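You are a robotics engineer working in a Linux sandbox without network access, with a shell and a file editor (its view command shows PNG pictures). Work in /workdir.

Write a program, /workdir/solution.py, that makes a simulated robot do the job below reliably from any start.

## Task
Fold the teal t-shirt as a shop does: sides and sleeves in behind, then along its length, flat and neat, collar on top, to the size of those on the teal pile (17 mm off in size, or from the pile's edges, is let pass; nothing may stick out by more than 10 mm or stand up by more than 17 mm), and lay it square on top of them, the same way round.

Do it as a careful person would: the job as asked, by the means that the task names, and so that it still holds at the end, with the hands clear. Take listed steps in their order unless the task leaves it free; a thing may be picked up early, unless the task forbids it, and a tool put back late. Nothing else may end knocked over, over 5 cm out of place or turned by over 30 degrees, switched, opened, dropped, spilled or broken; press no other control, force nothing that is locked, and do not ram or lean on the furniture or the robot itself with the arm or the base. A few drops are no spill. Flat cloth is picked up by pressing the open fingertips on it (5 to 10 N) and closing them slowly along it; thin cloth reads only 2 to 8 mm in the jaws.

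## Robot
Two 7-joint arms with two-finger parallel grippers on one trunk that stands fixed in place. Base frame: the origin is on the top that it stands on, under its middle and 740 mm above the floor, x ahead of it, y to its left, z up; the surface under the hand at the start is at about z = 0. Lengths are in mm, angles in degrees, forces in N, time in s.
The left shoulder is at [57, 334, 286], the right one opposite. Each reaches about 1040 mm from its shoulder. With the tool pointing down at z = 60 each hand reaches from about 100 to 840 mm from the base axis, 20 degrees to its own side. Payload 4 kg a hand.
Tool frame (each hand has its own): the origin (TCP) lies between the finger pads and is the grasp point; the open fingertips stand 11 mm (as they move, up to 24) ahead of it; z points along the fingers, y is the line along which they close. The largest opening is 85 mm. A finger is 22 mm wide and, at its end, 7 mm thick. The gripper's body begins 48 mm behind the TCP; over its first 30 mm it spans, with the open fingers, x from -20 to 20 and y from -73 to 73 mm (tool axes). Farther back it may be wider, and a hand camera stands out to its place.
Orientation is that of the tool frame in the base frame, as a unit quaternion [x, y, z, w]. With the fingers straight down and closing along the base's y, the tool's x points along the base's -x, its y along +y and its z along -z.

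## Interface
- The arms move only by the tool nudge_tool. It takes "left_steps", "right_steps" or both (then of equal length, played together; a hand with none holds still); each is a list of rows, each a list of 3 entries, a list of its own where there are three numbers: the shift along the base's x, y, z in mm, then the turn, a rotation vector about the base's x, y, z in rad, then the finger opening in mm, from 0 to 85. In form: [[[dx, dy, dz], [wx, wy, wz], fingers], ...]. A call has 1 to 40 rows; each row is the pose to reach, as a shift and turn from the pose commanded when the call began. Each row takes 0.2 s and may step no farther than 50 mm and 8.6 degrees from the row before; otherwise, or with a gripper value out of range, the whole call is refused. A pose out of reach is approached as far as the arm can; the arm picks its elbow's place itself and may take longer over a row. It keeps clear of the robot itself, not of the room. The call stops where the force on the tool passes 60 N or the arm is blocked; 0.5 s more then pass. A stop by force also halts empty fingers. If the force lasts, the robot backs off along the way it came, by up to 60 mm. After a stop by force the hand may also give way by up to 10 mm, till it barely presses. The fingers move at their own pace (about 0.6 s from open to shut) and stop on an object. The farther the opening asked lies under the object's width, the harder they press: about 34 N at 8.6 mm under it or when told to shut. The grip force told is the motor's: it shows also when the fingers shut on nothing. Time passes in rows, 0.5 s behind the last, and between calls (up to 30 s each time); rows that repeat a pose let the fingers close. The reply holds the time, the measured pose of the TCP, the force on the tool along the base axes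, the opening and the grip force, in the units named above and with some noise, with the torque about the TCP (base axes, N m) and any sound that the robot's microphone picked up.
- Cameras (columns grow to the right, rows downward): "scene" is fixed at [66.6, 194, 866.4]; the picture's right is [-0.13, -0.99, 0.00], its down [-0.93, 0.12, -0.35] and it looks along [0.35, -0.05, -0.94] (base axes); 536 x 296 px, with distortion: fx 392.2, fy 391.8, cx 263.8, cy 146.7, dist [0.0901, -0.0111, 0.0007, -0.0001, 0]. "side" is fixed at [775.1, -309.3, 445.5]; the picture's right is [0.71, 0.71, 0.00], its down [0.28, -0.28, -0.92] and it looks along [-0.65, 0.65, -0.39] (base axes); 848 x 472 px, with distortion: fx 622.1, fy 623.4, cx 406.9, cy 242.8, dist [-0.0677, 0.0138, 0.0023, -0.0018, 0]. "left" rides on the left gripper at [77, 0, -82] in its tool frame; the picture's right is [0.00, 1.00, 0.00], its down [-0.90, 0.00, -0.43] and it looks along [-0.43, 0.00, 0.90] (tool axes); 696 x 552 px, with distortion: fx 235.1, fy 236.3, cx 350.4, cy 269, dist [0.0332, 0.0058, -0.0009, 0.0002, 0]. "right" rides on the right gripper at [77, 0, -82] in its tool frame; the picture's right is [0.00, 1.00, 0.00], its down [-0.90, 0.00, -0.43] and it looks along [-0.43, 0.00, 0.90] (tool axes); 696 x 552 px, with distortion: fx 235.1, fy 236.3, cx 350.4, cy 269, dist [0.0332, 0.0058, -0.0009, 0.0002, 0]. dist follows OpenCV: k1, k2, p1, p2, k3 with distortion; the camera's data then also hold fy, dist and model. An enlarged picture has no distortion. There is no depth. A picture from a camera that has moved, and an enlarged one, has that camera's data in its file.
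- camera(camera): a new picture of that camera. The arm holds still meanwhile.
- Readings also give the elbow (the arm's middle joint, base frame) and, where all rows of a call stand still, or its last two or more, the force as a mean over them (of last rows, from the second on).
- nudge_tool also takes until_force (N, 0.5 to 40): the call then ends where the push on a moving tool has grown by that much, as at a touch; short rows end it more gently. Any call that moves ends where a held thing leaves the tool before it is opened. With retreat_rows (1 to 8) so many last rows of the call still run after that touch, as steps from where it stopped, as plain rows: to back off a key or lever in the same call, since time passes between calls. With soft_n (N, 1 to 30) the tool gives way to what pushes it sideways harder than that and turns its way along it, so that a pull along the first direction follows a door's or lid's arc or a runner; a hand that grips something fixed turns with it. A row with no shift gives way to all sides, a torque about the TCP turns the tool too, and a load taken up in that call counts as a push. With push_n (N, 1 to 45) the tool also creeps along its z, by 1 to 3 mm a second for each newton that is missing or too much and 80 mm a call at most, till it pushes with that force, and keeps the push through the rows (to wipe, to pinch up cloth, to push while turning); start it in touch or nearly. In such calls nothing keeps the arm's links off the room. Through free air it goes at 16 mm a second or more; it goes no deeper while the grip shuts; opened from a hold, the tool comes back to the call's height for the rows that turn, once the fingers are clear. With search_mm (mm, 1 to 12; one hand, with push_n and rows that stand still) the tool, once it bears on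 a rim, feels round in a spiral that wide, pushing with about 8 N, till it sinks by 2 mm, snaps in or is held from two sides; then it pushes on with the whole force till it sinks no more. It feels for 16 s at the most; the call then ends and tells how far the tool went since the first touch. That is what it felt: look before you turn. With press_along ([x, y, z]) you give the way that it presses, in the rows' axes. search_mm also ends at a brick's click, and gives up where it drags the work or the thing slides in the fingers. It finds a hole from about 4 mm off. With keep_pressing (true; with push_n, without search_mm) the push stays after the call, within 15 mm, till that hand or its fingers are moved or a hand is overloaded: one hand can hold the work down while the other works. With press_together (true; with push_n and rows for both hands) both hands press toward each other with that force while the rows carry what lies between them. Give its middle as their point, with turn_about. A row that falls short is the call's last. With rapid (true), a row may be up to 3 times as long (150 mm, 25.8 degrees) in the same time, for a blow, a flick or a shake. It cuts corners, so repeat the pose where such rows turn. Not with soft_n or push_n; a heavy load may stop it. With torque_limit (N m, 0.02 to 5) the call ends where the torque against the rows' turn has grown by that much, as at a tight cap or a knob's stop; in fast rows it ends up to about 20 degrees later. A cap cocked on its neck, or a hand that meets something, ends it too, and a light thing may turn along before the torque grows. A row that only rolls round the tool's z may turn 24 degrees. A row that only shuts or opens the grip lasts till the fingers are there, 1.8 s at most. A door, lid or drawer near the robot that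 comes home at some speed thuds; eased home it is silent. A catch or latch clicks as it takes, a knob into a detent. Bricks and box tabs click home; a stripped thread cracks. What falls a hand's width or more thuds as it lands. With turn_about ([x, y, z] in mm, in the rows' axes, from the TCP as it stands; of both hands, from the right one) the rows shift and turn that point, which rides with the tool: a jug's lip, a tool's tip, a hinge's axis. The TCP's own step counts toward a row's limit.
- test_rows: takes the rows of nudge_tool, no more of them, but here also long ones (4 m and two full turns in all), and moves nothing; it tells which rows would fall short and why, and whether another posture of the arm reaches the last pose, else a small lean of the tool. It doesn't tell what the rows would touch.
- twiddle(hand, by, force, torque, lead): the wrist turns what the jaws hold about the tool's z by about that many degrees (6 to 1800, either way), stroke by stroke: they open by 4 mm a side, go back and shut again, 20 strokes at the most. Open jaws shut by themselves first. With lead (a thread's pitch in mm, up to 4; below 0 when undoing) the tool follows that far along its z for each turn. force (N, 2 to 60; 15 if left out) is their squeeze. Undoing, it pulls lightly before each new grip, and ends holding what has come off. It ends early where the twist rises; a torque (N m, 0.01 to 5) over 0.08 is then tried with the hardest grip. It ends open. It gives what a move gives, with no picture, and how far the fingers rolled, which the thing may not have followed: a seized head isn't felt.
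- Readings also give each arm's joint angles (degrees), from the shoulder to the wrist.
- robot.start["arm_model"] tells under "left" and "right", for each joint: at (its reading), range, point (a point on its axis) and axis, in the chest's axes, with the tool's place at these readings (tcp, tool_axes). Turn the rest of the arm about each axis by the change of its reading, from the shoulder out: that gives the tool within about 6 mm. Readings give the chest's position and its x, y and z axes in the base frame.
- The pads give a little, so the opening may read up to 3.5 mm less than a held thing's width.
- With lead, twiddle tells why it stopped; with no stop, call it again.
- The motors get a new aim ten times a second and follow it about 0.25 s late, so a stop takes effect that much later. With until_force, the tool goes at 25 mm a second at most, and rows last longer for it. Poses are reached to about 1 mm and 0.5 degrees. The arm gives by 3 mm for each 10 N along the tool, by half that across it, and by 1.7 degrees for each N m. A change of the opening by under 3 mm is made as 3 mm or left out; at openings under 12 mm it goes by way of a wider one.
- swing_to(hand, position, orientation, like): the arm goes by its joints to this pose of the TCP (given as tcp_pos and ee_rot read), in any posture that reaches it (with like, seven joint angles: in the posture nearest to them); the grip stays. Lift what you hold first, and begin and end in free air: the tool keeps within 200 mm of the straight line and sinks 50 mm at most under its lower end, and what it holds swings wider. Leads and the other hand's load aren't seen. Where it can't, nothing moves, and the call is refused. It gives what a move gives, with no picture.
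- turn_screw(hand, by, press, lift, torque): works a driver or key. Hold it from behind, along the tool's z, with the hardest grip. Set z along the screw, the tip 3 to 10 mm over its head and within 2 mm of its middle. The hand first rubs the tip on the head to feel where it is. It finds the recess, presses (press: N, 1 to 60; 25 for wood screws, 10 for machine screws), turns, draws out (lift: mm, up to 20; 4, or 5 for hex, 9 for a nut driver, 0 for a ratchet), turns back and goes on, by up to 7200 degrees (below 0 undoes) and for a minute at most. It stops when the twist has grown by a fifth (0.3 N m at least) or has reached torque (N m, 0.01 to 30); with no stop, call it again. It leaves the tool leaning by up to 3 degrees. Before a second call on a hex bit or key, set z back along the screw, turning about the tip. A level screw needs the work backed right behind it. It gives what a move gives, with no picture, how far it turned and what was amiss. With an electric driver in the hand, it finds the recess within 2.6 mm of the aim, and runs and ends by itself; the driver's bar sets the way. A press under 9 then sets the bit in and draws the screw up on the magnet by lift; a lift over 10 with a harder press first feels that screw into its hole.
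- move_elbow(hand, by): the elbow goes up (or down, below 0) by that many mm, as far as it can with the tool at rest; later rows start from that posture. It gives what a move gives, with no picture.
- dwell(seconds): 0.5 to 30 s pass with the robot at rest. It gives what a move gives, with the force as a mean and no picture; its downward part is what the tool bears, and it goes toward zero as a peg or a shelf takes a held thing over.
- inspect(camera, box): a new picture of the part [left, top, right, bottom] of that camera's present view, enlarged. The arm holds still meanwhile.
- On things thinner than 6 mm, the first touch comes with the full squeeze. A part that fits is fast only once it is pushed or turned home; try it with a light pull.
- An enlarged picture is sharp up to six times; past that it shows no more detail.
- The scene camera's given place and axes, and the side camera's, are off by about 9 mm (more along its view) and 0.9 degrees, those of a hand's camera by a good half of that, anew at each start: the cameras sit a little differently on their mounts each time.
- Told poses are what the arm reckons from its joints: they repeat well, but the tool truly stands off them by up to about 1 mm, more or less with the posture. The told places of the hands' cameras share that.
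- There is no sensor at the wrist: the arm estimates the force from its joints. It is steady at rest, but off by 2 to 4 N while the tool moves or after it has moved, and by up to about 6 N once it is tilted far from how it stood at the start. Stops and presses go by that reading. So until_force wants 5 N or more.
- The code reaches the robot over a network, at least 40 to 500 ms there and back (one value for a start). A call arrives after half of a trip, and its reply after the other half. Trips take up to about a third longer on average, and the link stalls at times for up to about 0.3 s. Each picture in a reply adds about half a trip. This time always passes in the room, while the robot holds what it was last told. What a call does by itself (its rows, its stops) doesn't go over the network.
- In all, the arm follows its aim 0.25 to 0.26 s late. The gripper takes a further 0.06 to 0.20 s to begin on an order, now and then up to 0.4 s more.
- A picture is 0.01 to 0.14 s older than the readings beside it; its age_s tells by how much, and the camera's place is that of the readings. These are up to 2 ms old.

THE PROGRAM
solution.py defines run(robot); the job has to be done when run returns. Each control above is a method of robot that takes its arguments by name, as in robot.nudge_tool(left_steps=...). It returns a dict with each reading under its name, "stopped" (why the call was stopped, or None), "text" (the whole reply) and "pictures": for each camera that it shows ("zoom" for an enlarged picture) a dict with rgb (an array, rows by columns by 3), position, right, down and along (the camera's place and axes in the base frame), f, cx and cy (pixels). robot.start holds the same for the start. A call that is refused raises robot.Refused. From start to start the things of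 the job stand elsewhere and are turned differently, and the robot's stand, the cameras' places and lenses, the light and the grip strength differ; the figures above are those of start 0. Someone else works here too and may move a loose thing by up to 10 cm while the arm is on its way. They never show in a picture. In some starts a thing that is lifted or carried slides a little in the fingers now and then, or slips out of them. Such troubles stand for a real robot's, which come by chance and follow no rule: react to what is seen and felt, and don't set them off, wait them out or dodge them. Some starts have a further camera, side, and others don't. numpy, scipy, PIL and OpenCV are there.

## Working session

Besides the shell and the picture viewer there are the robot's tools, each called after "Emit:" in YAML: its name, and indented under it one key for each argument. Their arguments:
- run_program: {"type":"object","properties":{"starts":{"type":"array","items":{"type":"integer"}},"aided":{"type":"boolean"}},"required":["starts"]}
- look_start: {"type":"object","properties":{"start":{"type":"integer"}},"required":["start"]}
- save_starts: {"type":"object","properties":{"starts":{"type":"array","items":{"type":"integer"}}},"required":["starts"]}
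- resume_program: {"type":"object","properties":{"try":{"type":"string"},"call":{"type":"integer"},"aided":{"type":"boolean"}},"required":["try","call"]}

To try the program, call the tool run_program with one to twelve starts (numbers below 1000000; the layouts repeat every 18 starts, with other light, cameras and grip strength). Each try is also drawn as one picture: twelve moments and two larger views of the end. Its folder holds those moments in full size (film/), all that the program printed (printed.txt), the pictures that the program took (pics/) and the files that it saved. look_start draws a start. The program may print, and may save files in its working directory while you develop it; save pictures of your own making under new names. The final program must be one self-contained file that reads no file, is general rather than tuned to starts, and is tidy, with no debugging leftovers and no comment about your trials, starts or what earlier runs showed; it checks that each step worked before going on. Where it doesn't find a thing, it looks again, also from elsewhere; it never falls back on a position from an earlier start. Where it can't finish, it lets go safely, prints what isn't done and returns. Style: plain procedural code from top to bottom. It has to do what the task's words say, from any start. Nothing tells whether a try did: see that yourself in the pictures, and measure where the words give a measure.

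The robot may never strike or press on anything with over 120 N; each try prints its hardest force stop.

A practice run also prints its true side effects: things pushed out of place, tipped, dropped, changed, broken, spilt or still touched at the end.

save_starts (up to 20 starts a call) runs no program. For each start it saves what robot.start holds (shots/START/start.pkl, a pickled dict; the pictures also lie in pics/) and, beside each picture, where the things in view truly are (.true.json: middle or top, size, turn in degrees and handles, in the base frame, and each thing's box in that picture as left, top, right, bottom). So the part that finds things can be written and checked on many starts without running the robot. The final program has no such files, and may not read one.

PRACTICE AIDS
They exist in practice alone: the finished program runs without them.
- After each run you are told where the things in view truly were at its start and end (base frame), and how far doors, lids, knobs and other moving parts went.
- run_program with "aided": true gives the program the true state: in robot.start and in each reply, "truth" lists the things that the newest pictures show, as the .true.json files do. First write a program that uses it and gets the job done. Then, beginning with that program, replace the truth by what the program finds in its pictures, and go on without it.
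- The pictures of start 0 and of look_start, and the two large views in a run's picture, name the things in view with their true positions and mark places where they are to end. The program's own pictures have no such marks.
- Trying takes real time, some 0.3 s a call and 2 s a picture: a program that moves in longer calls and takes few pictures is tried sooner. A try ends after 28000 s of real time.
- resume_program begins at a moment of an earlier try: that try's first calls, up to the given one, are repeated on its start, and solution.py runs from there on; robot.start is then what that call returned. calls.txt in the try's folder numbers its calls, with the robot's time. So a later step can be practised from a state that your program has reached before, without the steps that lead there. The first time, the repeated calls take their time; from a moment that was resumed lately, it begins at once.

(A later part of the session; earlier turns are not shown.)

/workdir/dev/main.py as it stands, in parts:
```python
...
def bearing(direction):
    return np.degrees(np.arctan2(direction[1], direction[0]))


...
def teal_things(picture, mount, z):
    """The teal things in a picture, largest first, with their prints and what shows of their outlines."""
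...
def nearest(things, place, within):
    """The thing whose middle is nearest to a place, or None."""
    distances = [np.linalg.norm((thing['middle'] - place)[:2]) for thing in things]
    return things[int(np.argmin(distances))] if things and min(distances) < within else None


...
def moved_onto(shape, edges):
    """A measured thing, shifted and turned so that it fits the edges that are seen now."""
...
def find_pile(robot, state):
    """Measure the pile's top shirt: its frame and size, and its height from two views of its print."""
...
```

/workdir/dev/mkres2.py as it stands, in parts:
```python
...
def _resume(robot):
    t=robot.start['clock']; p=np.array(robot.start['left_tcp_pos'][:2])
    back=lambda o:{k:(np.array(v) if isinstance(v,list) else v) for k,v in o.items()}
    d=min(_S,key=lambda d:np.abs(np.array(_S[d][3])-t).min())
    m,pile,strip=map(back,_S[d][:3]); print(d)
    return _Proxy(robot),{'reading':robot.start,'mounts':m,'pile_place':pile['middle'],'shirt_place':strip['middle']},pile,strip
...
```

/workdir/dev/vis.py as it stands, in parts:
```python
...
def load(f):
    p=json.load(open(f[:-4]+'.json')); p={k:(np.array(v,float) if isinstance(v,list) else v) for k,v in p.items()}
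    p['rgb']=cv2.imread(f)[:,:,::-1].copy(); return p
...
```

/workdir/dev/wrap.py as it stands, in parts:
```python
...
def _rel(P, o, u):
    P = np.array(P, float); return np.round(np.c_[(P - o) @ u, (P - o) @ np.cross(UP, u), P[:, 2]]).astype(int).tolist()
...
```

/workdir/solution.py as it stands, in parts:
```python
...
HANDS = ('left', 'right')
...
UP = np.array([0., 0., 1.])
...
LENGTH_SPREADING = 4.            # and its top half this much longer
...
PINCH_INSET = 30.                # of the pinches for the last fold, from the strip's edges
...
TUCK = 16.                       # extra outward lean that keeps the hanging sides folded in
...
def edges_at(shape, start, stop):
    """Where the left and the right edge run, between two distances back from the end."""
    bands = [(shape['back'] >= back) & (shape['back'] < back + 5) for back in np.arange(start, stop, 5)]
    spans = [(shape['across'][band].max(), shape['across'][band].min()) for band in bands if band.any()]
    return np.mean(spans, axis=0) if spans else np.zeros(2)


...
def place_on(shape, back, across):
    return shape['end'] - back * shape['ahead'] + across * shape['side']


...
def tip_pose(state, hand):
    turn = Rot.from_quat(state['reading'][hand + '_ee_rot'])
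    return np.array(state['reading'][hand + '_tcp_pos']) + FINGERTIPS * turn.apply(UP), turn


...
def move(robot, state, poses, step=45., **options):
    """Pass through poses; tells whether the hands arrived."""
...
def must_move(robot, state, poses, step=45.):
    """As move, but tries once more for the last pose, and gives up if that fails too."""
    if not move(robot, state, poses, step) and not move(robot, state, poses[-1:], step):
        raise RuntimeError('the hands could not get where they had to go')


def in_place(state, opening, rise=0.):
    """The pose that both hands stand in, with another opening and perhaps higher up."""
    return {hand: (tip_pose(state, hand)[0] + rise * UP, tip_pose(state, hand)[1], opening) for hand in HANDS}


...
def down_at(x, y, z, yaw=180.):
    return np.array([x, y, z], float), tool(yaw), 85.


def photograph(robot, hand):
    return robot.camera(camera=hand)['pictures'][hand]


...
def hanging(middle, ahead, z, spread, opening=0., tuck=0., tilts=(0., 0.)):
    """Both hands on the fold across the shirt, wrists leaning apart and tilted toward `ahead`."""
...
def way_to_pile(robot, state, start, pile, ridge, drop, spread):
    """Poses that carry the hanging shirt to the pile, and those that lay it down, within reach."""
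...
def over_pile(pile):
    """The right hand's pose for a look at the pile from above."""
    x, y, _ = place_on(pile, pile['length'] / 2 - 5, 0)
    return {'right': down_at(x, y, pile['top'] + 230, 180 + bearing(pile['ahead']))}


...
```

View /tmp/s.png

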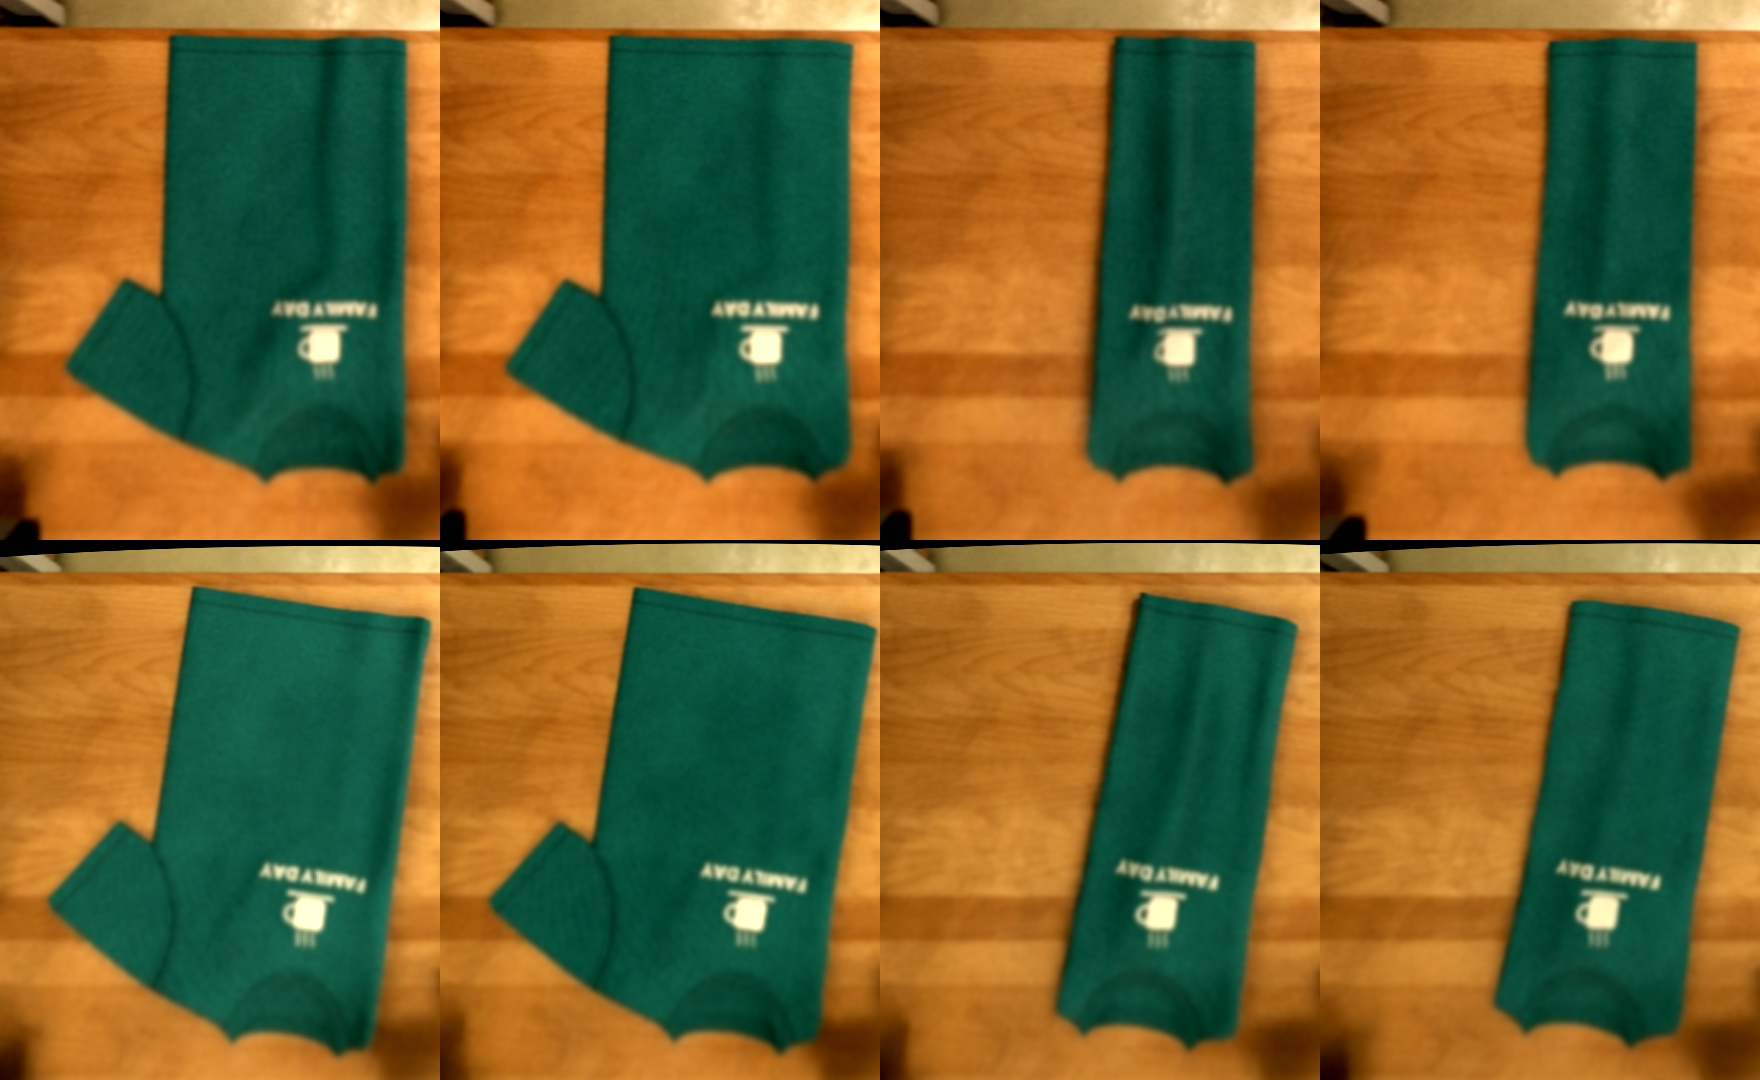

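View /tmp/s2.png

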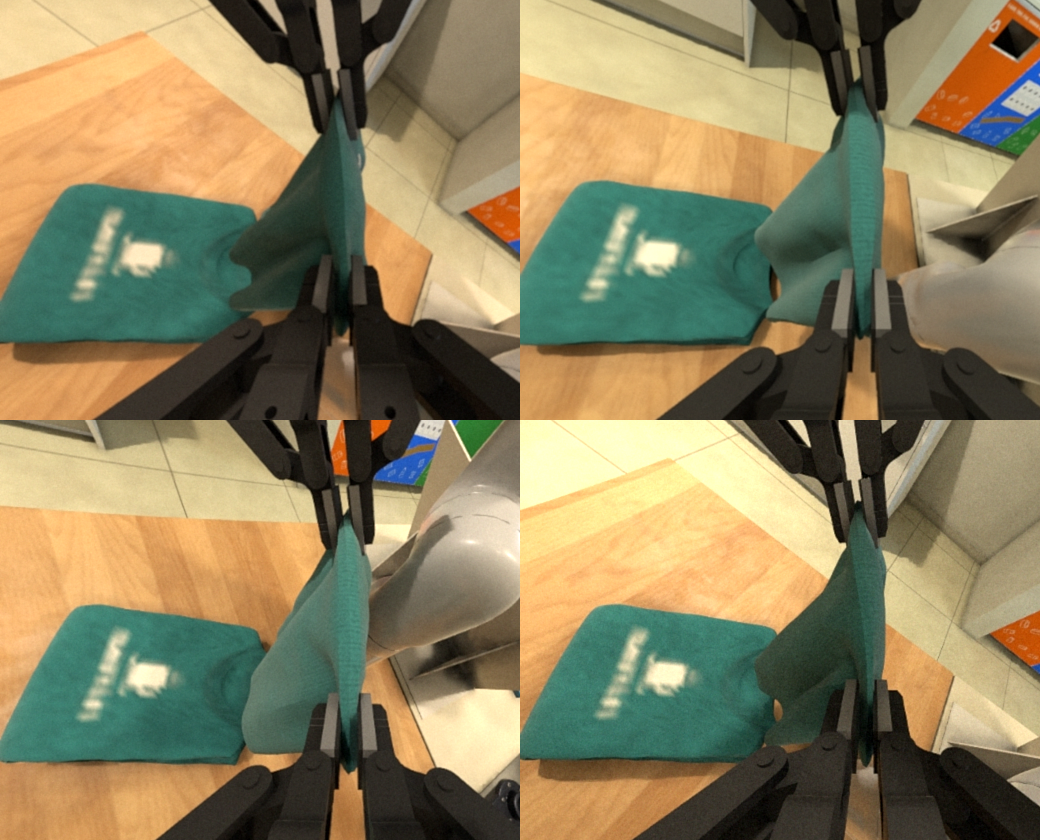

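```bash
cd /workdir && cat > dev/recheck.py <<'E'
import sys,pickle,glob,os; sys.path.insert(0,'dev')
from vis import load
import main
from main import *
out={}
for run in sys.argv[1:]:
  for D in sorted(glob.glob('runs/%s_start*'%run)):
    mounts=pickle.load(open(D+'/state.pkl','rb'))[0]
    R=sorted(glob.glob(D+'/pics/*_right.png')); L=sorted(glob.glob(D+'/pics/*_left.png'))
    feed={'right':[load(R[-4]),load(R[-3])]}
    main.must_move=lambda *a,**k:None
    main.photograph=lambda r,h:feed[h].pop(0)
    try: pile=main.find_pile(None,{'mounts':mounts})
    except Exception as e: print(D,e); continue
    things=teal_things(load(L[-1]),mounts['left'],pile['top']-8); edges=np.vstack([t['edge'] for t in things])
    tree,own=cKDTree(edges[:,:2]),pile['edge'][::12]
    un=np.minimum(tree.query(own[:,:2])[0],10).mean()
    now=moved_onto(pile,edges); out[D]=(pile,edges)
    print(D[-4:],'%.1f'%un,'top %.0f'%pile['top'],'' if now is pile else ('MOVED',np.round(now['middle']-pile['middle']),round(bearing(now['ahead'])-bearing(pile['ahead']))),end='; ')
pickle.dump(out,open('/tmp/recheck.pkl','wb'))
E
python3 dev/recheck.py 027 028 029 039 040; echo; python3 - <<'E'
import sys,glob,pickle,json; sys.path.insert(0,'dev')
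from vis import load
from main import *
R=[]
for d in sorted(glob.glob('runs/02[56]_start*')):
    m,pile=pickle.load(open(d+'/state.pkl','rb')); F=sorted(glob.glob(d+'/pics/*_right.png')); r=[]
    for f in (F[-5],F[-1]):
        o=nearest(teal_things(load(f),m['right'],56),pile['middle'],150)['outline']-pile['end']; a=o@pile['side']; r+=[a.max(),a.min(),np.ptp(a)]
    R.append(r); print(d[-4:],np.round(r).astype(int),end='; ')
print(); print(np.mean(R,0).round(1),np.std(R,0).round(1))
E
for f in runs/026_start327[0-3]/log.txt; do grep -E "find_shirt|HANG|END" $f | tail -8 | sed -e 's/.*print.,//' | cut -c1-170; echo; done
```

```text
5400 4.0 top 35 ; 5401 3.1 top 38 ; 5402 3.4 top 38 ; 5403 4.0 top 38 ; 5404 3.2 top 37 ; 5405 3.1 top 37 ; 5406 4.8 top 35 ; 5407 2.3 top 38 ; 5408 2.5 top 38 ; 5409 4.4 top 36 ; 5410 3.9 top 37 ; 5411 3.2 top 38 ; 5412 3.8 top 39 ; 5413 2.5 top 40 ; 5414 3.2 top 35 ; 5415 4.6 top 34 ; 5416 3.1 top 37 ; 5417 3.2 top 36 ; 5418 2.6 top 39 ; 5419 2.8 top 39 ; 5420 2.4 top 38 ; 5421 3.9 top 37 ; 5422 2.8 top 41 ; 5423 2.7 top 37 ; 5424 5.5 top 37 ; 5425 2.9 top 39 ; 5426 3.2 top 38 ; 5427 3.8 top 38 ; 5428 3.7 top 35 ; 5429 3.1 top 38 ; 5430 3.7 top 38 ; 5431 3.2 top 37 ; 5432 3.8 top 37 ; 5433 4.1 top 38 ; 5434 3.4 top 36 ; 5435 3.3 top 37 ; 7206 5.8 top 38 ; 7207 2.9 top 36 ; 7208 3.1 top 36 ; 7209 3.8 top 41 ; 7210 4.8 top 39 ; 7211 2.7 top 38 ; 7212 3.4 top 38 ; 7213 2.7 top 38 ; 7214 3.9 top 38 ; 7215 4.3 top 39 ; 7216 3.6 top 39 ; 7217 3.0 top 38 ; 7218 3.8 top 38 ; 7219 3.2 top 39 ; 7220 3.1 top 37 ; 7221 4.5 top 37 ; 7222 2.8 top 37 ; 7223 4.0 top 37 ; 7236 3.8 top 39 ; 7237 3.1 top 37 ; 7238 4.1 top 37 ; 7239 5.8 top 37 ('MOVED', array([8., 0., 0.]), 0); 7240 3.8 top 38 ; 7241 3.7 top 37 ; 
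3240 [ 97 -91 188 100 -86 186]; 3241 [  93 -105  198   94 -103  197]; 3242 [ 98 -89 187  97 -90 187]; 3243 [ 95 -90 185  96 -90 186]; 3244 [  92 -105  196   90 -105  195]; 3245 [ 103  -99  202  103 -100  203]; 3246 [  87 -106  193   88 -104  192]; 3247 [  95 -100  195   95 -100  195]; 3254 [ 98 -92 190 101 -90 191]; 3255 [ 94 -95 189  95 -94 190]; 3256 [ 97 -92 189  96 -91 187]; 3257 [  87 -102  189   90 -102  192]; 3264 [ 99 -89 188 101 -89 190]; 3265 [ 90 -90 181  91 -92 183]; 3266 [ 89 -97 186  89 -98 187]; 3267 [ 89 -96 184  88 -97 185]; 3268 [  87 -100  187   86 -101  187]; 3269 [ 95 -92 187  96 -92 188]; 3270 [  98 -104  201   99 -103  202]; 3271 [  93 -100  193   95  -98  194]; 3272 [  92 -101  193   93 -100  192]; 3273 [ 96 -93 189  97 -91 188]; 3274 [  97  -98  196   97 -100  196]; 3275 [ 89 -98 187  90 -99 189]; 
[ 93.8 -96.7 190.5  94.4 -96.5 190.9] [4.2 5.3 5.3 4.5 5.5 5.1]
 -40.2, ([[-6, -42, 2], [2, 125, 2], [-341, 212, 5], [-347, 0, 10], [-426, -40, 2]], 20.0))
 1.6, ([[-7, -8, 2], [-7, 4, 1], [-352, -63, 6], [-350, 57, 1], [-428, 2, 2]], 21.0))
 1.1, ([[-4, -8, 2], [-4, 4, 1], [-351, -62, 6], [-346, 57, 1], [-422, 0, 2]], 18.0))
## HANG z261 dz4.0 d108.4 [[24, -11, -191], [12, 9, -192], [-19, -48, -135], [8, 16, -138], [-23, -8, -183]]
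## HANG z284 dz2.4 d106.6 [[30, -13, -193], [24, 14, -195], [-17, -48, -135], [15, 18, -138], [-9, -11, -182]]
## HANG z207 dz3.3 d107.3 [[16, -15, -176], [0, 9, -193], [-25, -48, -135], [-1, 20, -139], [-24, -9, -181]]
## HANG z63 dz1.4 d114.8 [[-179, -2, -8], [-178, 26, -12], [-131, -47, -4], [-125, 34, -11], [-179, -5, -5]]
## check_result ([], 'END', [[-98, -6, 55], [-98, 23, 52], [-50, -48, 57], [-45, 33, 51], [-98, -7, 59]], [[-76, -104, 42], [109, -80, 55], [107, 81, 52], [-89, 99, 48]],

 -39.6, ([[-7, -57, 2], [1, 124, 3], [-347, 212, 3], [-346, 28, 1], [-428, -43, 2]], 21.0))
 2.3, ([[-5, -24, 2], [-9, 6, 2], [-355, -66, 7], [-348, 66, 2], [-430, 0, 2]], 21.0))
 4.3, ([[-2, -25, 2], [-9, 5, 2], [-352, -65, 5], [-342, 66, 2], [-424, 2, 2]], 17.0))
## HANG z261 dz3.9 d110.7 [[25, -9, -186], [27, 2, -183], [-11, -65, -125], [14, 2, -132], [-30, -17, -186]]
## HANG z285 dz2.8 d109.2 [[14, -16, -193], [20, 7, -188], [-30, -62, -121], [12, 4, -134], [-34, -19, -182]]
## HANG z208 dz2.4 d108.5 [[1, -14, -192], [18, 6, -170], [-29, -61, -123], [7, 11, -134], [-33, -18, -183]]
## HANG z65 dz3.2 d119.2 [[-172, -14, -19], [-163, 18, -15], [-124, -59, -6], [-118, 18, -5], [-177, -7, -17]]
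## check_result ([], 'END', [[-90, -15, 46], [-82, 17, 48], [-42, -58, 59], [-37, 20, 55], [-96, -6, 46]], [[-85, -96, 54], [103, -85, 47], [108, 86, 45], [-93, 92, 52]],

 -41.5, ([[-4, -41, 2], [2, 126, 2], [-344, 211, 5], [-342, 28, 4], [-426, -41, 2]], 17.0))
 -0.8, ([[-7, -4, 2], [-6, 3, 2], [-354, -65, 7], [-346, 66, 1], [-429, 1, 2]], 21.0))
 0.0, ([[-5, -2, 2], [-4, 3, 2], [-350, -67, 5], [-343, 64, 1], [-423, -1, 2]], 17.0))
## HANG z259 dz2.8 d104.7 [[27, 3, -188], [18, 2, -189], [-25, -62, -115], [-9, 44, -128], [-13, -15, -184]]
## HANG z283 dz3.5 d103.5 [[18, -1, -194], [17, 10, -193], [-34, -54, -115], [-12, 42, -130], [-16, -14, -183]]
## HANG z204 dz2.4 d105.3 [[14, -7, -172], [-9, -1, -191], [-31, -57, -116], [-19, 41, -130], [-24, -15, -182]]
## HANG z64 dz3.1 d112.7 [[-175, 2, -12], [-179, 14, -9], [-118, -63, -7], [-120, 50, -6], [-182, -8, -6]]
## check_result ([], 'END', [[-97, 3, 52], [-98, 18, 52], [-37, -62, 57], [-38, 49, 53], [-100, -6, 54]], [[-83, -101, 48], [107, -80, 55], [106, 82, 44], [-92, 92, 55]],

 -42.0, ([[-5, -45, 2], [2, 123, 10], [-337, 209, 10], [-344, 26, 1], [-426, -40, 2]], 16.0))
 1.3, ([[-5, -10, 2], [-6, 10, 2], [-354, -65, 6], [-345, 66, 1], [-430, 2, 2]], 20.0))
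 4.5, ([[0, -15, 2], [-5, 13, 1], [-347, -62, 5], [-338, 67, 1], [-422, 6, 2]], 18.0))
## HANG z260 dz3.5 d107.1 [[23, -8, -192], [25, 4, -188], [-18, -48, -127], [35, -2, -128], [-25, 17, -186]]
## HANG z284 dz3.1 d107.9 [[17, -10, -196], [12, 8, -193], [-29, -43, -127], [28, -3, -134], [-36, 22, -180]]
## HANG z206 dz2.6 d106.1 [[-1, -4, -195], [12, 10, -179], [-30, -42, -127], [17, -9, -134], [-35, 22, -180]]
## HANG z64 dz1.7 d117.1 [[-175, -5, -14], [-172, 17, -12], [-120, -54, 0], [-118, -11, -10], [-179, 7, -10]]
## check_result ([], 'END', [[-95, -6, 50], [-92, 15, 52], [-40, -52, 60], [-36, -14, 50], [-100, 6, 53]], [[-85, -89, 46], [102, -87, 57], [111, 84, 54], [-88, 98, 48]],
```

```bash
cd /workdir && grep -B3 -A3 test_rows runs/040_start7238/calls.txt | tr '\n' ';'; cat > dev/y5.py <<'E'
def _tips(robot,state,tag):
    robot.camera(camera='scene'); l, r = (tip_pose(state, h)[0] for h in HANDS)
    T = robot.truth['shirt']; v = (l - r) * [1, 1, 0]; v /= np.linalg.norm(v); u = np.cross(v, UP); o = (l + r) / 2
    q = np.array(T['own_corners'] + [T['neck']]) - o
    print(tag, np.round(np.c_[q @ u, q @ v, q[:, 2]]).astype(int).tolist())
def run(robot):
    robot,state,pile,strip=_resume(robot)
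    V=dict(dict(lift=[(130,0,1)],top=0,step=36.,tuck=16.,carry=40.,wide=2),**VARIANT); print(VARIANT)
    globals()['TUCK']=V['tuck']
    line = strip['length'] - pile['length'] + LENGTH_SPREADING
    left, right = edges_at(strip, line - 40, line + 40)
    middle, ahead = place_on(strip, line, (left + right) / 2), strip['ahead']
    spread = (left - right) / 2 - PINCH_INSET; ridge=27.; w=V['wide']
    drop = strip['length'] - line - ridge
    lifted = hanging(middle+V['top']*ahead, ahead, pile['top'] + drop + 30, spread + w, 0, TUCK)
    carry, lay = way_to_pile(robot, state, lifted, pile, ridge, drop, spread + w)
    move(robot, state, [hanging(middle, ahead, 20, spread, 0)]+[hanging(middle+a*ahead, ahead, z, spread + w, 0, TUCK*t) for z,a,t in V['lift']]+[lifted], V['step'])
    _tips(robot,state,'hang')
    move(robot, state, carry[:1], V['carry']); photograph(robot,'left')
    move(robot, state, carry[1:], 40.)
    must_move(robot, state, lay, 36.)
    loose = in_place(state, 44, 4)
    clear = {hand: (tip + 36 * UP + 10 * pile['ahead'], turn, 44) for hand, (tip, turn, _) in loose.items()}
    move(robot, state, [loose, loose, clear], 20.)
    must_move(robot, state, [hanging(place_on(pile, 40, 0), pile['ahead'], pile['top'] + 165, 110, 44)])
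    move(robot, state, [dict(over_pile(pile), left=down_at(430, 100, 300, 90))])
    packet = nearest(teal_things(photograph(robot, 'right'), state['mounts']['right'], 56), pile['middle'], 120)
    back, across = (pile['end'] - packet['outline']) @ pile['ahead'], (packet['outline'] - pile['end']) @ pile['side']
    T=robot.truth['shirt']
    print('back %.0f %.0f'%(back.min(),back.max()),'L/R %.0f %.0f W %.0f'%(across.max(),across.min(),np.ptp(across)),'top',T['top_z'],_rel(T['own_corners']+[T['neck']],pile['end'],pile['ahead']))
E
python3 dev/mkres2.py dev/y5.py 040_start7238 029_start5434 028_start5414 && cp solution.py /tmp/base_exp.py && cat > dev/setv.sh <<'E'
cp /tmp/base_exp.py /workdir/solution.py; echo "VARIANT=dict($1)" >> /workdir/solution.py
E
sh dev/setv.sh ""
```

```text
85 224.7 s nudge_tool;86 225.7 s nudge_tool;87 228.6 s nudge_tool;88 228.7 s test_rows;89 231.2 s nudge_tool;90 235.2 s nudge_tool;91 235.3 s camera;040_start7238 220.8678674008556 37.15693294039812 435.6177662784126
029_start5434 222.10814071548137 36.25749906764622 430.90489245108046
028_start5414 222.3072407344106 34.60290829667218 431.35409282905727
```

Emit:
resume_program:
  try: "040_start7238"
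  call: 87
  aided: true

```text
start 7238: the program ran to its end; ended at 246 s after 11 calls; force stops 0; side effects: none; picture: runs/041_start7238/film.png
truly, at the start (base frame, mm): teal t-shirt middle [339.0, 79.0, 2.0], its own corners (two of the hem, then the upper outer ends) [[542.0, -121.0, 2.0], [593.0, 208.0, 2.0], [265.0, 346.0, 3.0], [187.0, -153.0, 3.0]], the middle of its top edge [139.0, 110.0, 2.0], 100% lying open; folded teal t-shirt middle [335.0, -401.0, 31.0], turned 86.0 degrees; folded teal t-shirt middle [326.0, -388.0, 10.0], turned 83.0 degrees
truly, at the end (base frame, mm): teal t-shirt middle [343.0, -400.0, 55.0], its own corners (two of the hem, then the upper outer ends) [[252.0, -402.0, 48.0], [238.0, -363.0, 52.0], [285.0, -447.0, 59.0], [291.0, -383.0, 62.0]], the middle of its top edge [236.0, -389.0, 57.0], 27% lying open; folded teal t-shirt middle [335.0, -401.0, 31.0], turned 86.0 degrees; folded teal t-shirt middle [326.0, -388.0, 10.0], turned 83.0 degrees
040_start7238
{}
hang [[44, -14, -185], [13, 7, -192], [-21, -54, -130], [15, 5, -137], [-26, 2, -187]]
back -2 225 L/R 107 -104 W 211 top 73.0 [[-194, -8, 48], [-210, 30, 52], [-158, -51, 59], [-156, 13, 62], [-211, 4, 57]]
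```

```bash
cd /workdir && sh dev/setv.sh "lift=[(80,-25,.6),(150,-70,1)],top=-120"
```

```text
(no output)
```

Emit:
resume_program:
  try: "040_start7238"
  call: 87
  aided: true

```text
start 7238: the program ran to its end; ended at 247 s after 11 calls; force stops 0; side effects: none; picture: runs/042_start7238/film.png
truly, at the start (base frame, mm): teal t-shirt middle [339.0, 79.0, 2.0], its own corners (two of the hem, then the upper outer ends) [[542.0, -121.0, 2.0], [593.0, 208.0, 2.0], [265.0, 346.0, 3.0], [187.0, -153.0, 3.0]], the middle of its top edge [139.0, 110.0, 2.0], 100% lying open; folded teal t-shirt middle [335.0, -401.0, 31.0], turned 86.0 degrees; folded teal t-shirt middle [326.0, -388.0, 10.0], turned 83.0 degrees
truly, at the end (base frame, mm): teal t-shirt middle [344.0, -402.0, 55.0], its own corners (two of the hem, then the upper outer ends) [[248.0, -414.0, 45.0], [238.0, -366.0, 52.0], [290.0, -452.0, 61.0], [292.0, -376.0, 53.0]], the middle of its top edge [238.0, -391.0, 56.0], 27% lying open; folded teal t-shirt middle [335.0, -401.0, 31.0], turned 86.0 degrees; folded teal t-shirt middle [326.0, -388.0, 10.0], turned 83.0 degrees
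040_start7238
{'lift': [(80, -25, 0.6), (150, -70, 1)], 'top': -120}
hang [[48, -14, -184], [19, 5, -191], [-17, -58, -126], [15, 5, -137], [-19, 1, -188]]
back -2 225 L/R 101 -104 W 205 top 74.0 [[-197, -20, 45], [-210, 27, 52], [-153, -56, 61], [-156, 20, 53], [-209, 2, 56]]
```

```bash
cd /workdir && sh dev/setv.sh "lift=[(80,25,.6),(150,50,1)],top=60"
```

```text
(no output)
```

Emit:
resume_program:
  try: "040_start7238"
  call: 87
  aided: true

```text
start 7238: the program ran to its end; ended at 247 s after 11 calls; force stops 0; side effects: none; picture: runs/043_start7238/film.png
truly, at the start (base frame, mm): teal t-shirt middle [339.0, 79.0, 2.0], its own corners (two of the hem, then the upper outer ends) [[542.0, -121.0, 2.0], [593.0, 208.0, 2.0], [265.0, 346.0, 3.0], [187.0, -153.0, 3.0]], the middle of its top edge [139.0, 110.0, 2.0], 100% lying open; folded teal t-shirt middle [335.0, -401.0, 31.0], turned 86.0 degrees; folded teal t-shirt middle [326.0, -388.0, 10.0], turned 83.0 degrees
truly, at the end (base frame, mm): teal t-shirt middle [343.0, -402.0, 56.0], its own corners (two of the hem, then the upper outer ends) [[260.0, -411.0, 43.0], [238.0, -367.0, 51.0], [289.0, -452.0, 60.0], [295.0, -377.0, 56.0]], the middle of its top edge [238.0, -394.0, 56.0], 27% lying open; folded teal t-shirt middle [335.0, -401.0, 31.0], turned 86.0 degrees; folded teal t-shirt middle [326.0, -388.0, 10.0], turned 83.0 degrees
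040_start7238
{'lift': [(80, 25, 0.6), (150, 50, 1)], 'top': 60}
hang [[41, -15, -185], [7, 9, -192], [-22, -57, -127], [15, 4, -136], [-27, 2, -187]]
back -2 224 L/R 102 -103 W 205 top 75.0 [[-185, -17, 43], [-210, 26, 51], [-154, -56, 60], [-153, 20, 56], [-208, -1, 56]]
```

```bash
cd /workdir && sh dev/setv.sh "step=12."
```

```text
(no output)
```

Emit:
resume_program:
  try: "040_start7238"
  call: 87
  aided: true

```text
start 7238: the program ran to its end; ended at 249 s after 11 calls; force stops 0; side effects: none; picture: runs/044_start7238/film.png
truly, at the start (base frame, mm): teal t-shirt middle [339.0, 79.0, 2.0], its own corners (two of the hem, then the upper outer ends) [[542.0, -121.0, 2.0], [593.0, 208.0, 2.0], [265.0, 346.0, 3.0], [187.0, -153.0, 3.0]], the middle of its top edge [139.0, 110.0, 2.0], 100% lying open; folded teal t-shirt middle [335.0, -401.0, 31.0], turned 86.0 degrees; folded teal t-shirt middle [326.0, -388.0, 10.0], turned 83.0 degrees
truly, at the end (base frame, mm): teal t-shirt middle [343.0, -402.0, 54.0], its own corners (two of the hem, then the upper outer ends) [[256.0, -397.0, 46.0], [241.0, -364.0, 50.0], [287.0, -450.0, 58.0], [287.0, -384.0, 61.0]], the middle of its top edge [238.0, -389.0, 53.0], 27% lying open; folded teal t-shirt middle [335.0, -401.0, 31.0], turned 86.0 degrees; folded teal t-shirt middle [326.0, -388.0, 10.0], turned 83.0 degrees
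040_start7238
{'step': 12.0}
hang [[51, -16, -183], [15, 5, -192], [-19, -58, -126], [18, 0, -138], [-22, 2, -187]]
back -3 225 L/R 105 -107 W 212 top 73.0 [[-190, -3, 46], [-207, 29, 50], [-156, -54, 58], [-160, 12, 61], [-209, 4, 53]]
```

```bash
cd /workdir && sh dev/setv.sh "tuck=26."
```

```text
(no output)
```

Emit:
resume_program:
  try: "040_start7238"
  call: 87
  aided: true

```text
start 7238: the program ran to its end; ended at 248 s after 11 calls; force stops 0; side effects: none; picture: runs/045_start7238/film.png
truly, at the start (base frame, mm): teal t-shirt middle [339.0, 79.0, 2.0], its own corners (two of the hem, then the upper outer ends) [[542.0, -121.0, 2.0], [593.0, 208.0, 2.0], [265.0, 346.0, 3.0], [187.0, -153.0, 3.0]], the middle of its top edge [139.0, 110.0, 2.0], 100% lying open; folded teal t-shirt middle [335.0, -401.0, 31.0], turned 86.0 degrees; folded teal t-shirt middle [326.0, -388.0, 10.0], turned 83.0 degrees
truly, at the end (base frame, mm): teal t-shirt middle [344.0, -404.0, 56.0], its own corners (two of the hem, then the upper outer ends) [[257.0, -412.0, 48.0], [244.0, -375.0, 56.0], [294.0, -459.0, 61.0], [293.0, -380.0, 61.0]], the middle of its top edge [240.0, -393.0, 54.0], 27% lying open; folded teal t-shirt middle [335.0, -401.0, 31.0], turned 86.0 degrees; folded teal t-shirt middle [326.0, -388.0, 10.0], turned 83.0 degrees
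040_start7238
{'tuck': 26.0}
hang [[52, -17, -180], [14, -1, -188], [-29, -57, -118], [15, 1, -134], [-20, 1, -185]]
back -3 226 L/R 96 -106 W 202 top 75.0 [[-188, -18, 48], [-204, 18, 56], [-148, -62, 61], [-154, 16, 61], [-207, 0, 54]]
```

```bash
cd /workdir && sh dev/setv.sh "wide=-7"
```

```text
(no output)
```

Emit:
resume_program:
  try: "040_start7238"
  call: 87
  aided: true

```text
start 7238: the program ran to its end; ended at 246 s after 11 calls; force stops 0; side effects: none; picture: runs/046_start7238/film.png
truly, at the start (base frame, mm): teal t-shirt middle [339.0, 79.0, 2.0], its own corners (two of the hem, then the upper outer ends) [[542.0, -121.0, 2.0], [593.0, 208.0, 2.0], [265.0, 346.0, 3.0], [187.0, -153.0, 3.0]], the middle of its top edge [139.0, 110.0, 2.0], 100% lying open; folded teal t-shirt middle [335.0, -401.0, 31.0], turned 86.0 degrees; folded teal t-shirt middle [326.0, -388.0, 10.0], turned 83.0 degrees
truly, at the end (base frame, mm): teal t-shirt middle [342.0, -401.0, 57.0], its own corners (two of the hem, then the upper outer ends) [[261.0, -403.0, 43.0], [249.0, -385.0, 51.0], [284.0, -450.0, 66.0], [291.0, -381.0, 58.0]], the middle of its top edge [238.0, -390.0, 52.0], 26% lying open; folded teal t-shirt middle [335.0, -401.0, 31.0], turned 86.0 degrees; folded teal t-shirt middle [326.0, -388.0, 10.0], turned 83.0 degrees
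040_start7238
{'wide': -7}
hang [[51, -16, -183], [25, 0, -191], [-25, -51, -130], [17, 3, -139], [-21, 0, -188]]
back -2 224 L/R 99 -98 W 197 top 78.0 [[-185, -9, 43], [-198, 9, 51], [-159, -54, 66], [-156, 15, 58], [-209, 3, 52]]
```

```bash
cd /workdir && sh dev/setv.sh "wide=7"
```

```text
(no output)
```

Emit:
resume_program:
  try: "040_start7238"
  call: 87
  aided: true

```text
start 7238: the program ran to its end; ended at 245 s after 11 calls; force stops 0; side effects: none; picture: runs/047_start7238/film.png
truly, at the start (base frame, mm): teal t-shirt middle [339.0, 79.0, 2.0], its own corners (two of the hem, then the upper outer ends) [[542.0, -121.0, 2.0], [593.0, 208.0, 2.0], [265.0, 346.0, 3.0], [187.0, -153.0, 3.0]], the middle of its top edge [139.0, 110.0, 2.0], 100% lying open; folded teal t-shirt middle [335.0, -401.0, 31.0], turned 86.0 degrees; folded teal t-shirt middle [326.0, -388.0, 10.0], turned 83.0 degrees
truly, at the end (base frame, mm): teal t-shirt middle [343.0, -402.0, 54.0], its own corners (two of the hem, then the upper outer ends) [[252.0, -406.0, 47.0], [238.0, -352.0, 49.0], [290.0, -451.0, 58.0], [291.0, -377.0, 54.0]], the middle of its top edge [238.0, -397.0, 56.0], 27% lying open; folded teal t-shirt middle [335.0, -401.0, 31.0], turned 86.0 degrees; folded teal t-shirt middle [326.0, -388.0, 10.0], turned 83.0 degrees
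040_start7238
{'wide': 7}
hang [[37, -15, -187], [5, 12, -193], [-21, -53, -128], [13, 4, -136], [-24, 1, -187]]
back -2 224 L/R 100 -108 W 207 top 74.0 [[-194, -12, 47], [-211, 41, 49], [-153, -55, 58], [-157, 19, 54], [-208, -4, 56]]
```

```bash
cd /workdir && sh dev/setv.sh "tuck=24."
```

```text
(no output)
```

Emit:
resume_program:
  try: "028_start5414"
  call: 88
  aided: true

```text
start 5414: the program ran to its end; ended at 244 s after 11 calls; force stops 0; side effects: none; picture: runs/048_start5414/film.png
truly, at the start (base frame, mm): teal t-shirt middle [344.0, 73.0, 2.0], its own corners (two of the hem, then the upper outer ends) [[584.0, -81.0, 2.0], [566.0, 251.0, 2.0], [216.0, 318.0, 3.0], [243.0, -186.0, 3.0]], the middle of its top edge [141.0, 62.0, 2.0], 100% lying open; folded teal t-shirt middle [378.0, -401.0, 31.0], turned 122.0 degrees; folded teal t-shirt middle [366.0, -397.0, 10.0], turned 119.0 degrees
truly, at the end (base frame, mm): teal t-shirt middle [385.0, -394.0, 57.0], its own corners (two of the hem, then the upper outer ends) [[310.0, -490.0, 50.0], [317.0, -439.0, 58.0], [366.0, -456.0, 62.0], [352.0, -411.0, 69.0]], the middle of its top edge [284.0, -439.0, 65.0], 26% lying open; folded teal t-shirt middle [378.0, -401.0, 31.0], turned 122.0 degrees; folded teal t-shirt middle [366.0, -397.0, 10.0], turned 119.0 degrees
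028_start5414
{'tuck': 24.0}
hang [[14, -26, -197], [30, 1, -179], [-16, -50, -116], [1, 11, -109], [-29, 9, -180]]
back -1 220 L/R 100 -92 W 193 top 85.0 [[-215, -38, 50], [-182, 1, 58], [-149, -39, 62], [-137, 6, 69], [-210, 19, 65]]
```

```bash
cd /workdir && sh dev/setv.sh "tuck=16."
```

```text
(no output)
```

Emit:
resume_program:
  try: "028_start5414"
  call: 88
  aided: true

```text
start 5414: the program ran to its end; ended at 244 s after 11 calls; force stops 0; side effects: none; picture: runs/049_start5414/film.png
truly, at the start (base frame, mm): teal t-shirt middle [344.0, 73.0, 2.0], its own corners (two of the hem, then the upper outer ends) [[584.0, -81.0, 2.0], [566.0, 251.0, 2.0], [216.0, 318.0, 3.0], [243.0, -186.0, 3.0]], the middle of its top edge [141.0, 62.0, 2.0], 100% lying open; folded teal t-shirt middle [378.0, -401.0, 31.0], turned 122.0 degrees; folded teal t-shirt middle [366.0, -397.0, 10.0], turned 119.0 degrees
truly, at the end (base frame, mm): teal t-shirt middle [383.0, -393.0, 56.0], its own corners (two of the hem, then the upper outer ends) [[316.0, -497.0, 49.0], [303.0, -441.0, 53.0], [353.0, -455.0, 67.0], [351.0, -405.0, 66.0]], the middle of its top edge [284.0, -435.0, 52.0], 27% lying open; folded teal t-shirt middle [378.0, -401.0, 31.0], turned 122.0 degrees; folded teal t-shirt middle [366.0, -397.0, 10.0], turned 119.0 degrees
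028_start5414
{'tuck': 16.0}
hang [[13, -38, -198], [29, 5, -182], [-19, -39, -130], [6, 6, -111], [-30, 18, -181]]
back 1 217 L/R 107 -99 W 206 top 77.0 [[-214, -47, 49], [-195, 7, 53], [-160, -32, 67], [-135, 12, 66], [-208, 22, 52]]
```

```bash
cd /workdir && sh dev/setv.sh "tuck=22.,wide=-1"
```

```text
(no output)
```

Emit:
resume_program:
  try: "028_start5414"
  call: 88
  aided: true

```text
start 5414: the program ran to its end; ended at 243 s after 11 calls; force stops 0; side effects: none; picture: runs/050_start5414/film.png
truly, at the start (base frame, mm): teal t-shirt middle [344.0, 73.0, 2.0], its own corners (two of the hem, then the upper outer ends) [[584.0, -81.0, 2.0], [566.0, 251.0, 2.0], [216.0, 318.0, 3.0], [243.0, -186.0, 3.0]], the middle of its top edge [141.0, 62.0, 2.0], 100% lying open; folded teal t-shirt middle [378.0, -401.0, 31.0], turned 122.0 degrees; folded teal t-shirt middle [366.0, -397.0, 10.0], turned 119.0 degrees
truly, at the end (base frame, mm): teal t-shirt middle [385.0, -396.0, 57.0], its own corners (two of the hem, then the upper outer ends) [[309.0, -488.0, 48.0], [317.0, -440.0, 54.0], [368.0, -459.0, 59.0], [350.0, -411.0, 70.0]], the middle of its top edge [284.0, -442.0, 64.0], 26% lying open; folded teal t-shirt middle [378.0, -401.0, 31.0], turned 122.0 degrees; folded teal t-shirt middle [366.0, -397.0, 10.0], turned 119.0 degrees
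028_start5414
{'tuck': 22.0, 'wide': -1}
hang [[20, -23, -197], [39, -1, -178], [-16, -51, -112], [1, 13, -111], [-32, 10, -181]]
back 0 218 L/R 98 -91 W 190 top 84.0 [[-215, -36, 48], [-182, 0, 54], [-149, -43, 59], [-139, 7, 70], [-211, 16, 64]]
```

Emit:
resume_program:
  try: "040_start7238"
  call: 87
  aided: true

```text
start 7238: the program ran to its end; ended at 247 s after 11 calls; force stops 0; side effects: none; picture: runs/051_start7238/film.png
truly, at the start (base frame, mm): teal t-shirt middle [339.0, 79.0, 2.0], its own corners (two of the hem, then the upper outer ends) [[542.0, -121.0, 2.0], [593.0, 208.0, 2.0], [265.0, 346.0, 3.0], [187.0, -153.0, 3.0]], the middle of its top edge [139.0, 110.0, 2.0], 100% lying open; folded teal t-shirt middle [335.0, -401.0, 31.0], turned 86.0 degrees; folded teal t-shirt middle [326.0, -388.0, 10.0], turned 83.0 degrees
truly, at the end (base frame, mm): teal t-shirt middle [344.0, -402.0, 56.0], its own corners (two of the hem, then the upper outer ends) [[258.0, -402.0, 47.0], [243.0, -371.0, 55.0], [294.0, -460.0, 60.0], [295.0, -374.0, 57.0]], the middle of its top edge [236.0, -394.0, 60.0], 26% lying open; folded teal t-shirt middle [335.0, -401.0, 31.0], turned 86.0 degrees; folded teal t-shirt middle [326.0, -388.0, 10.0], turned 83.0 degrees
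040_start7238
{'tuck': 22.0, 'wide': -1}
hang [[54, -16, -179], [24, -2, -187], [-29, -58, -115], [15, 3, -134], [-20, 1, -186]]
back -2 229 L/R 95 -103 W 198 top 75.0 [[-188, -8, 47], [-205, 22, 55], [-148, -63, 60], [-153, 23, 57], [-210, -1, 60]]
```

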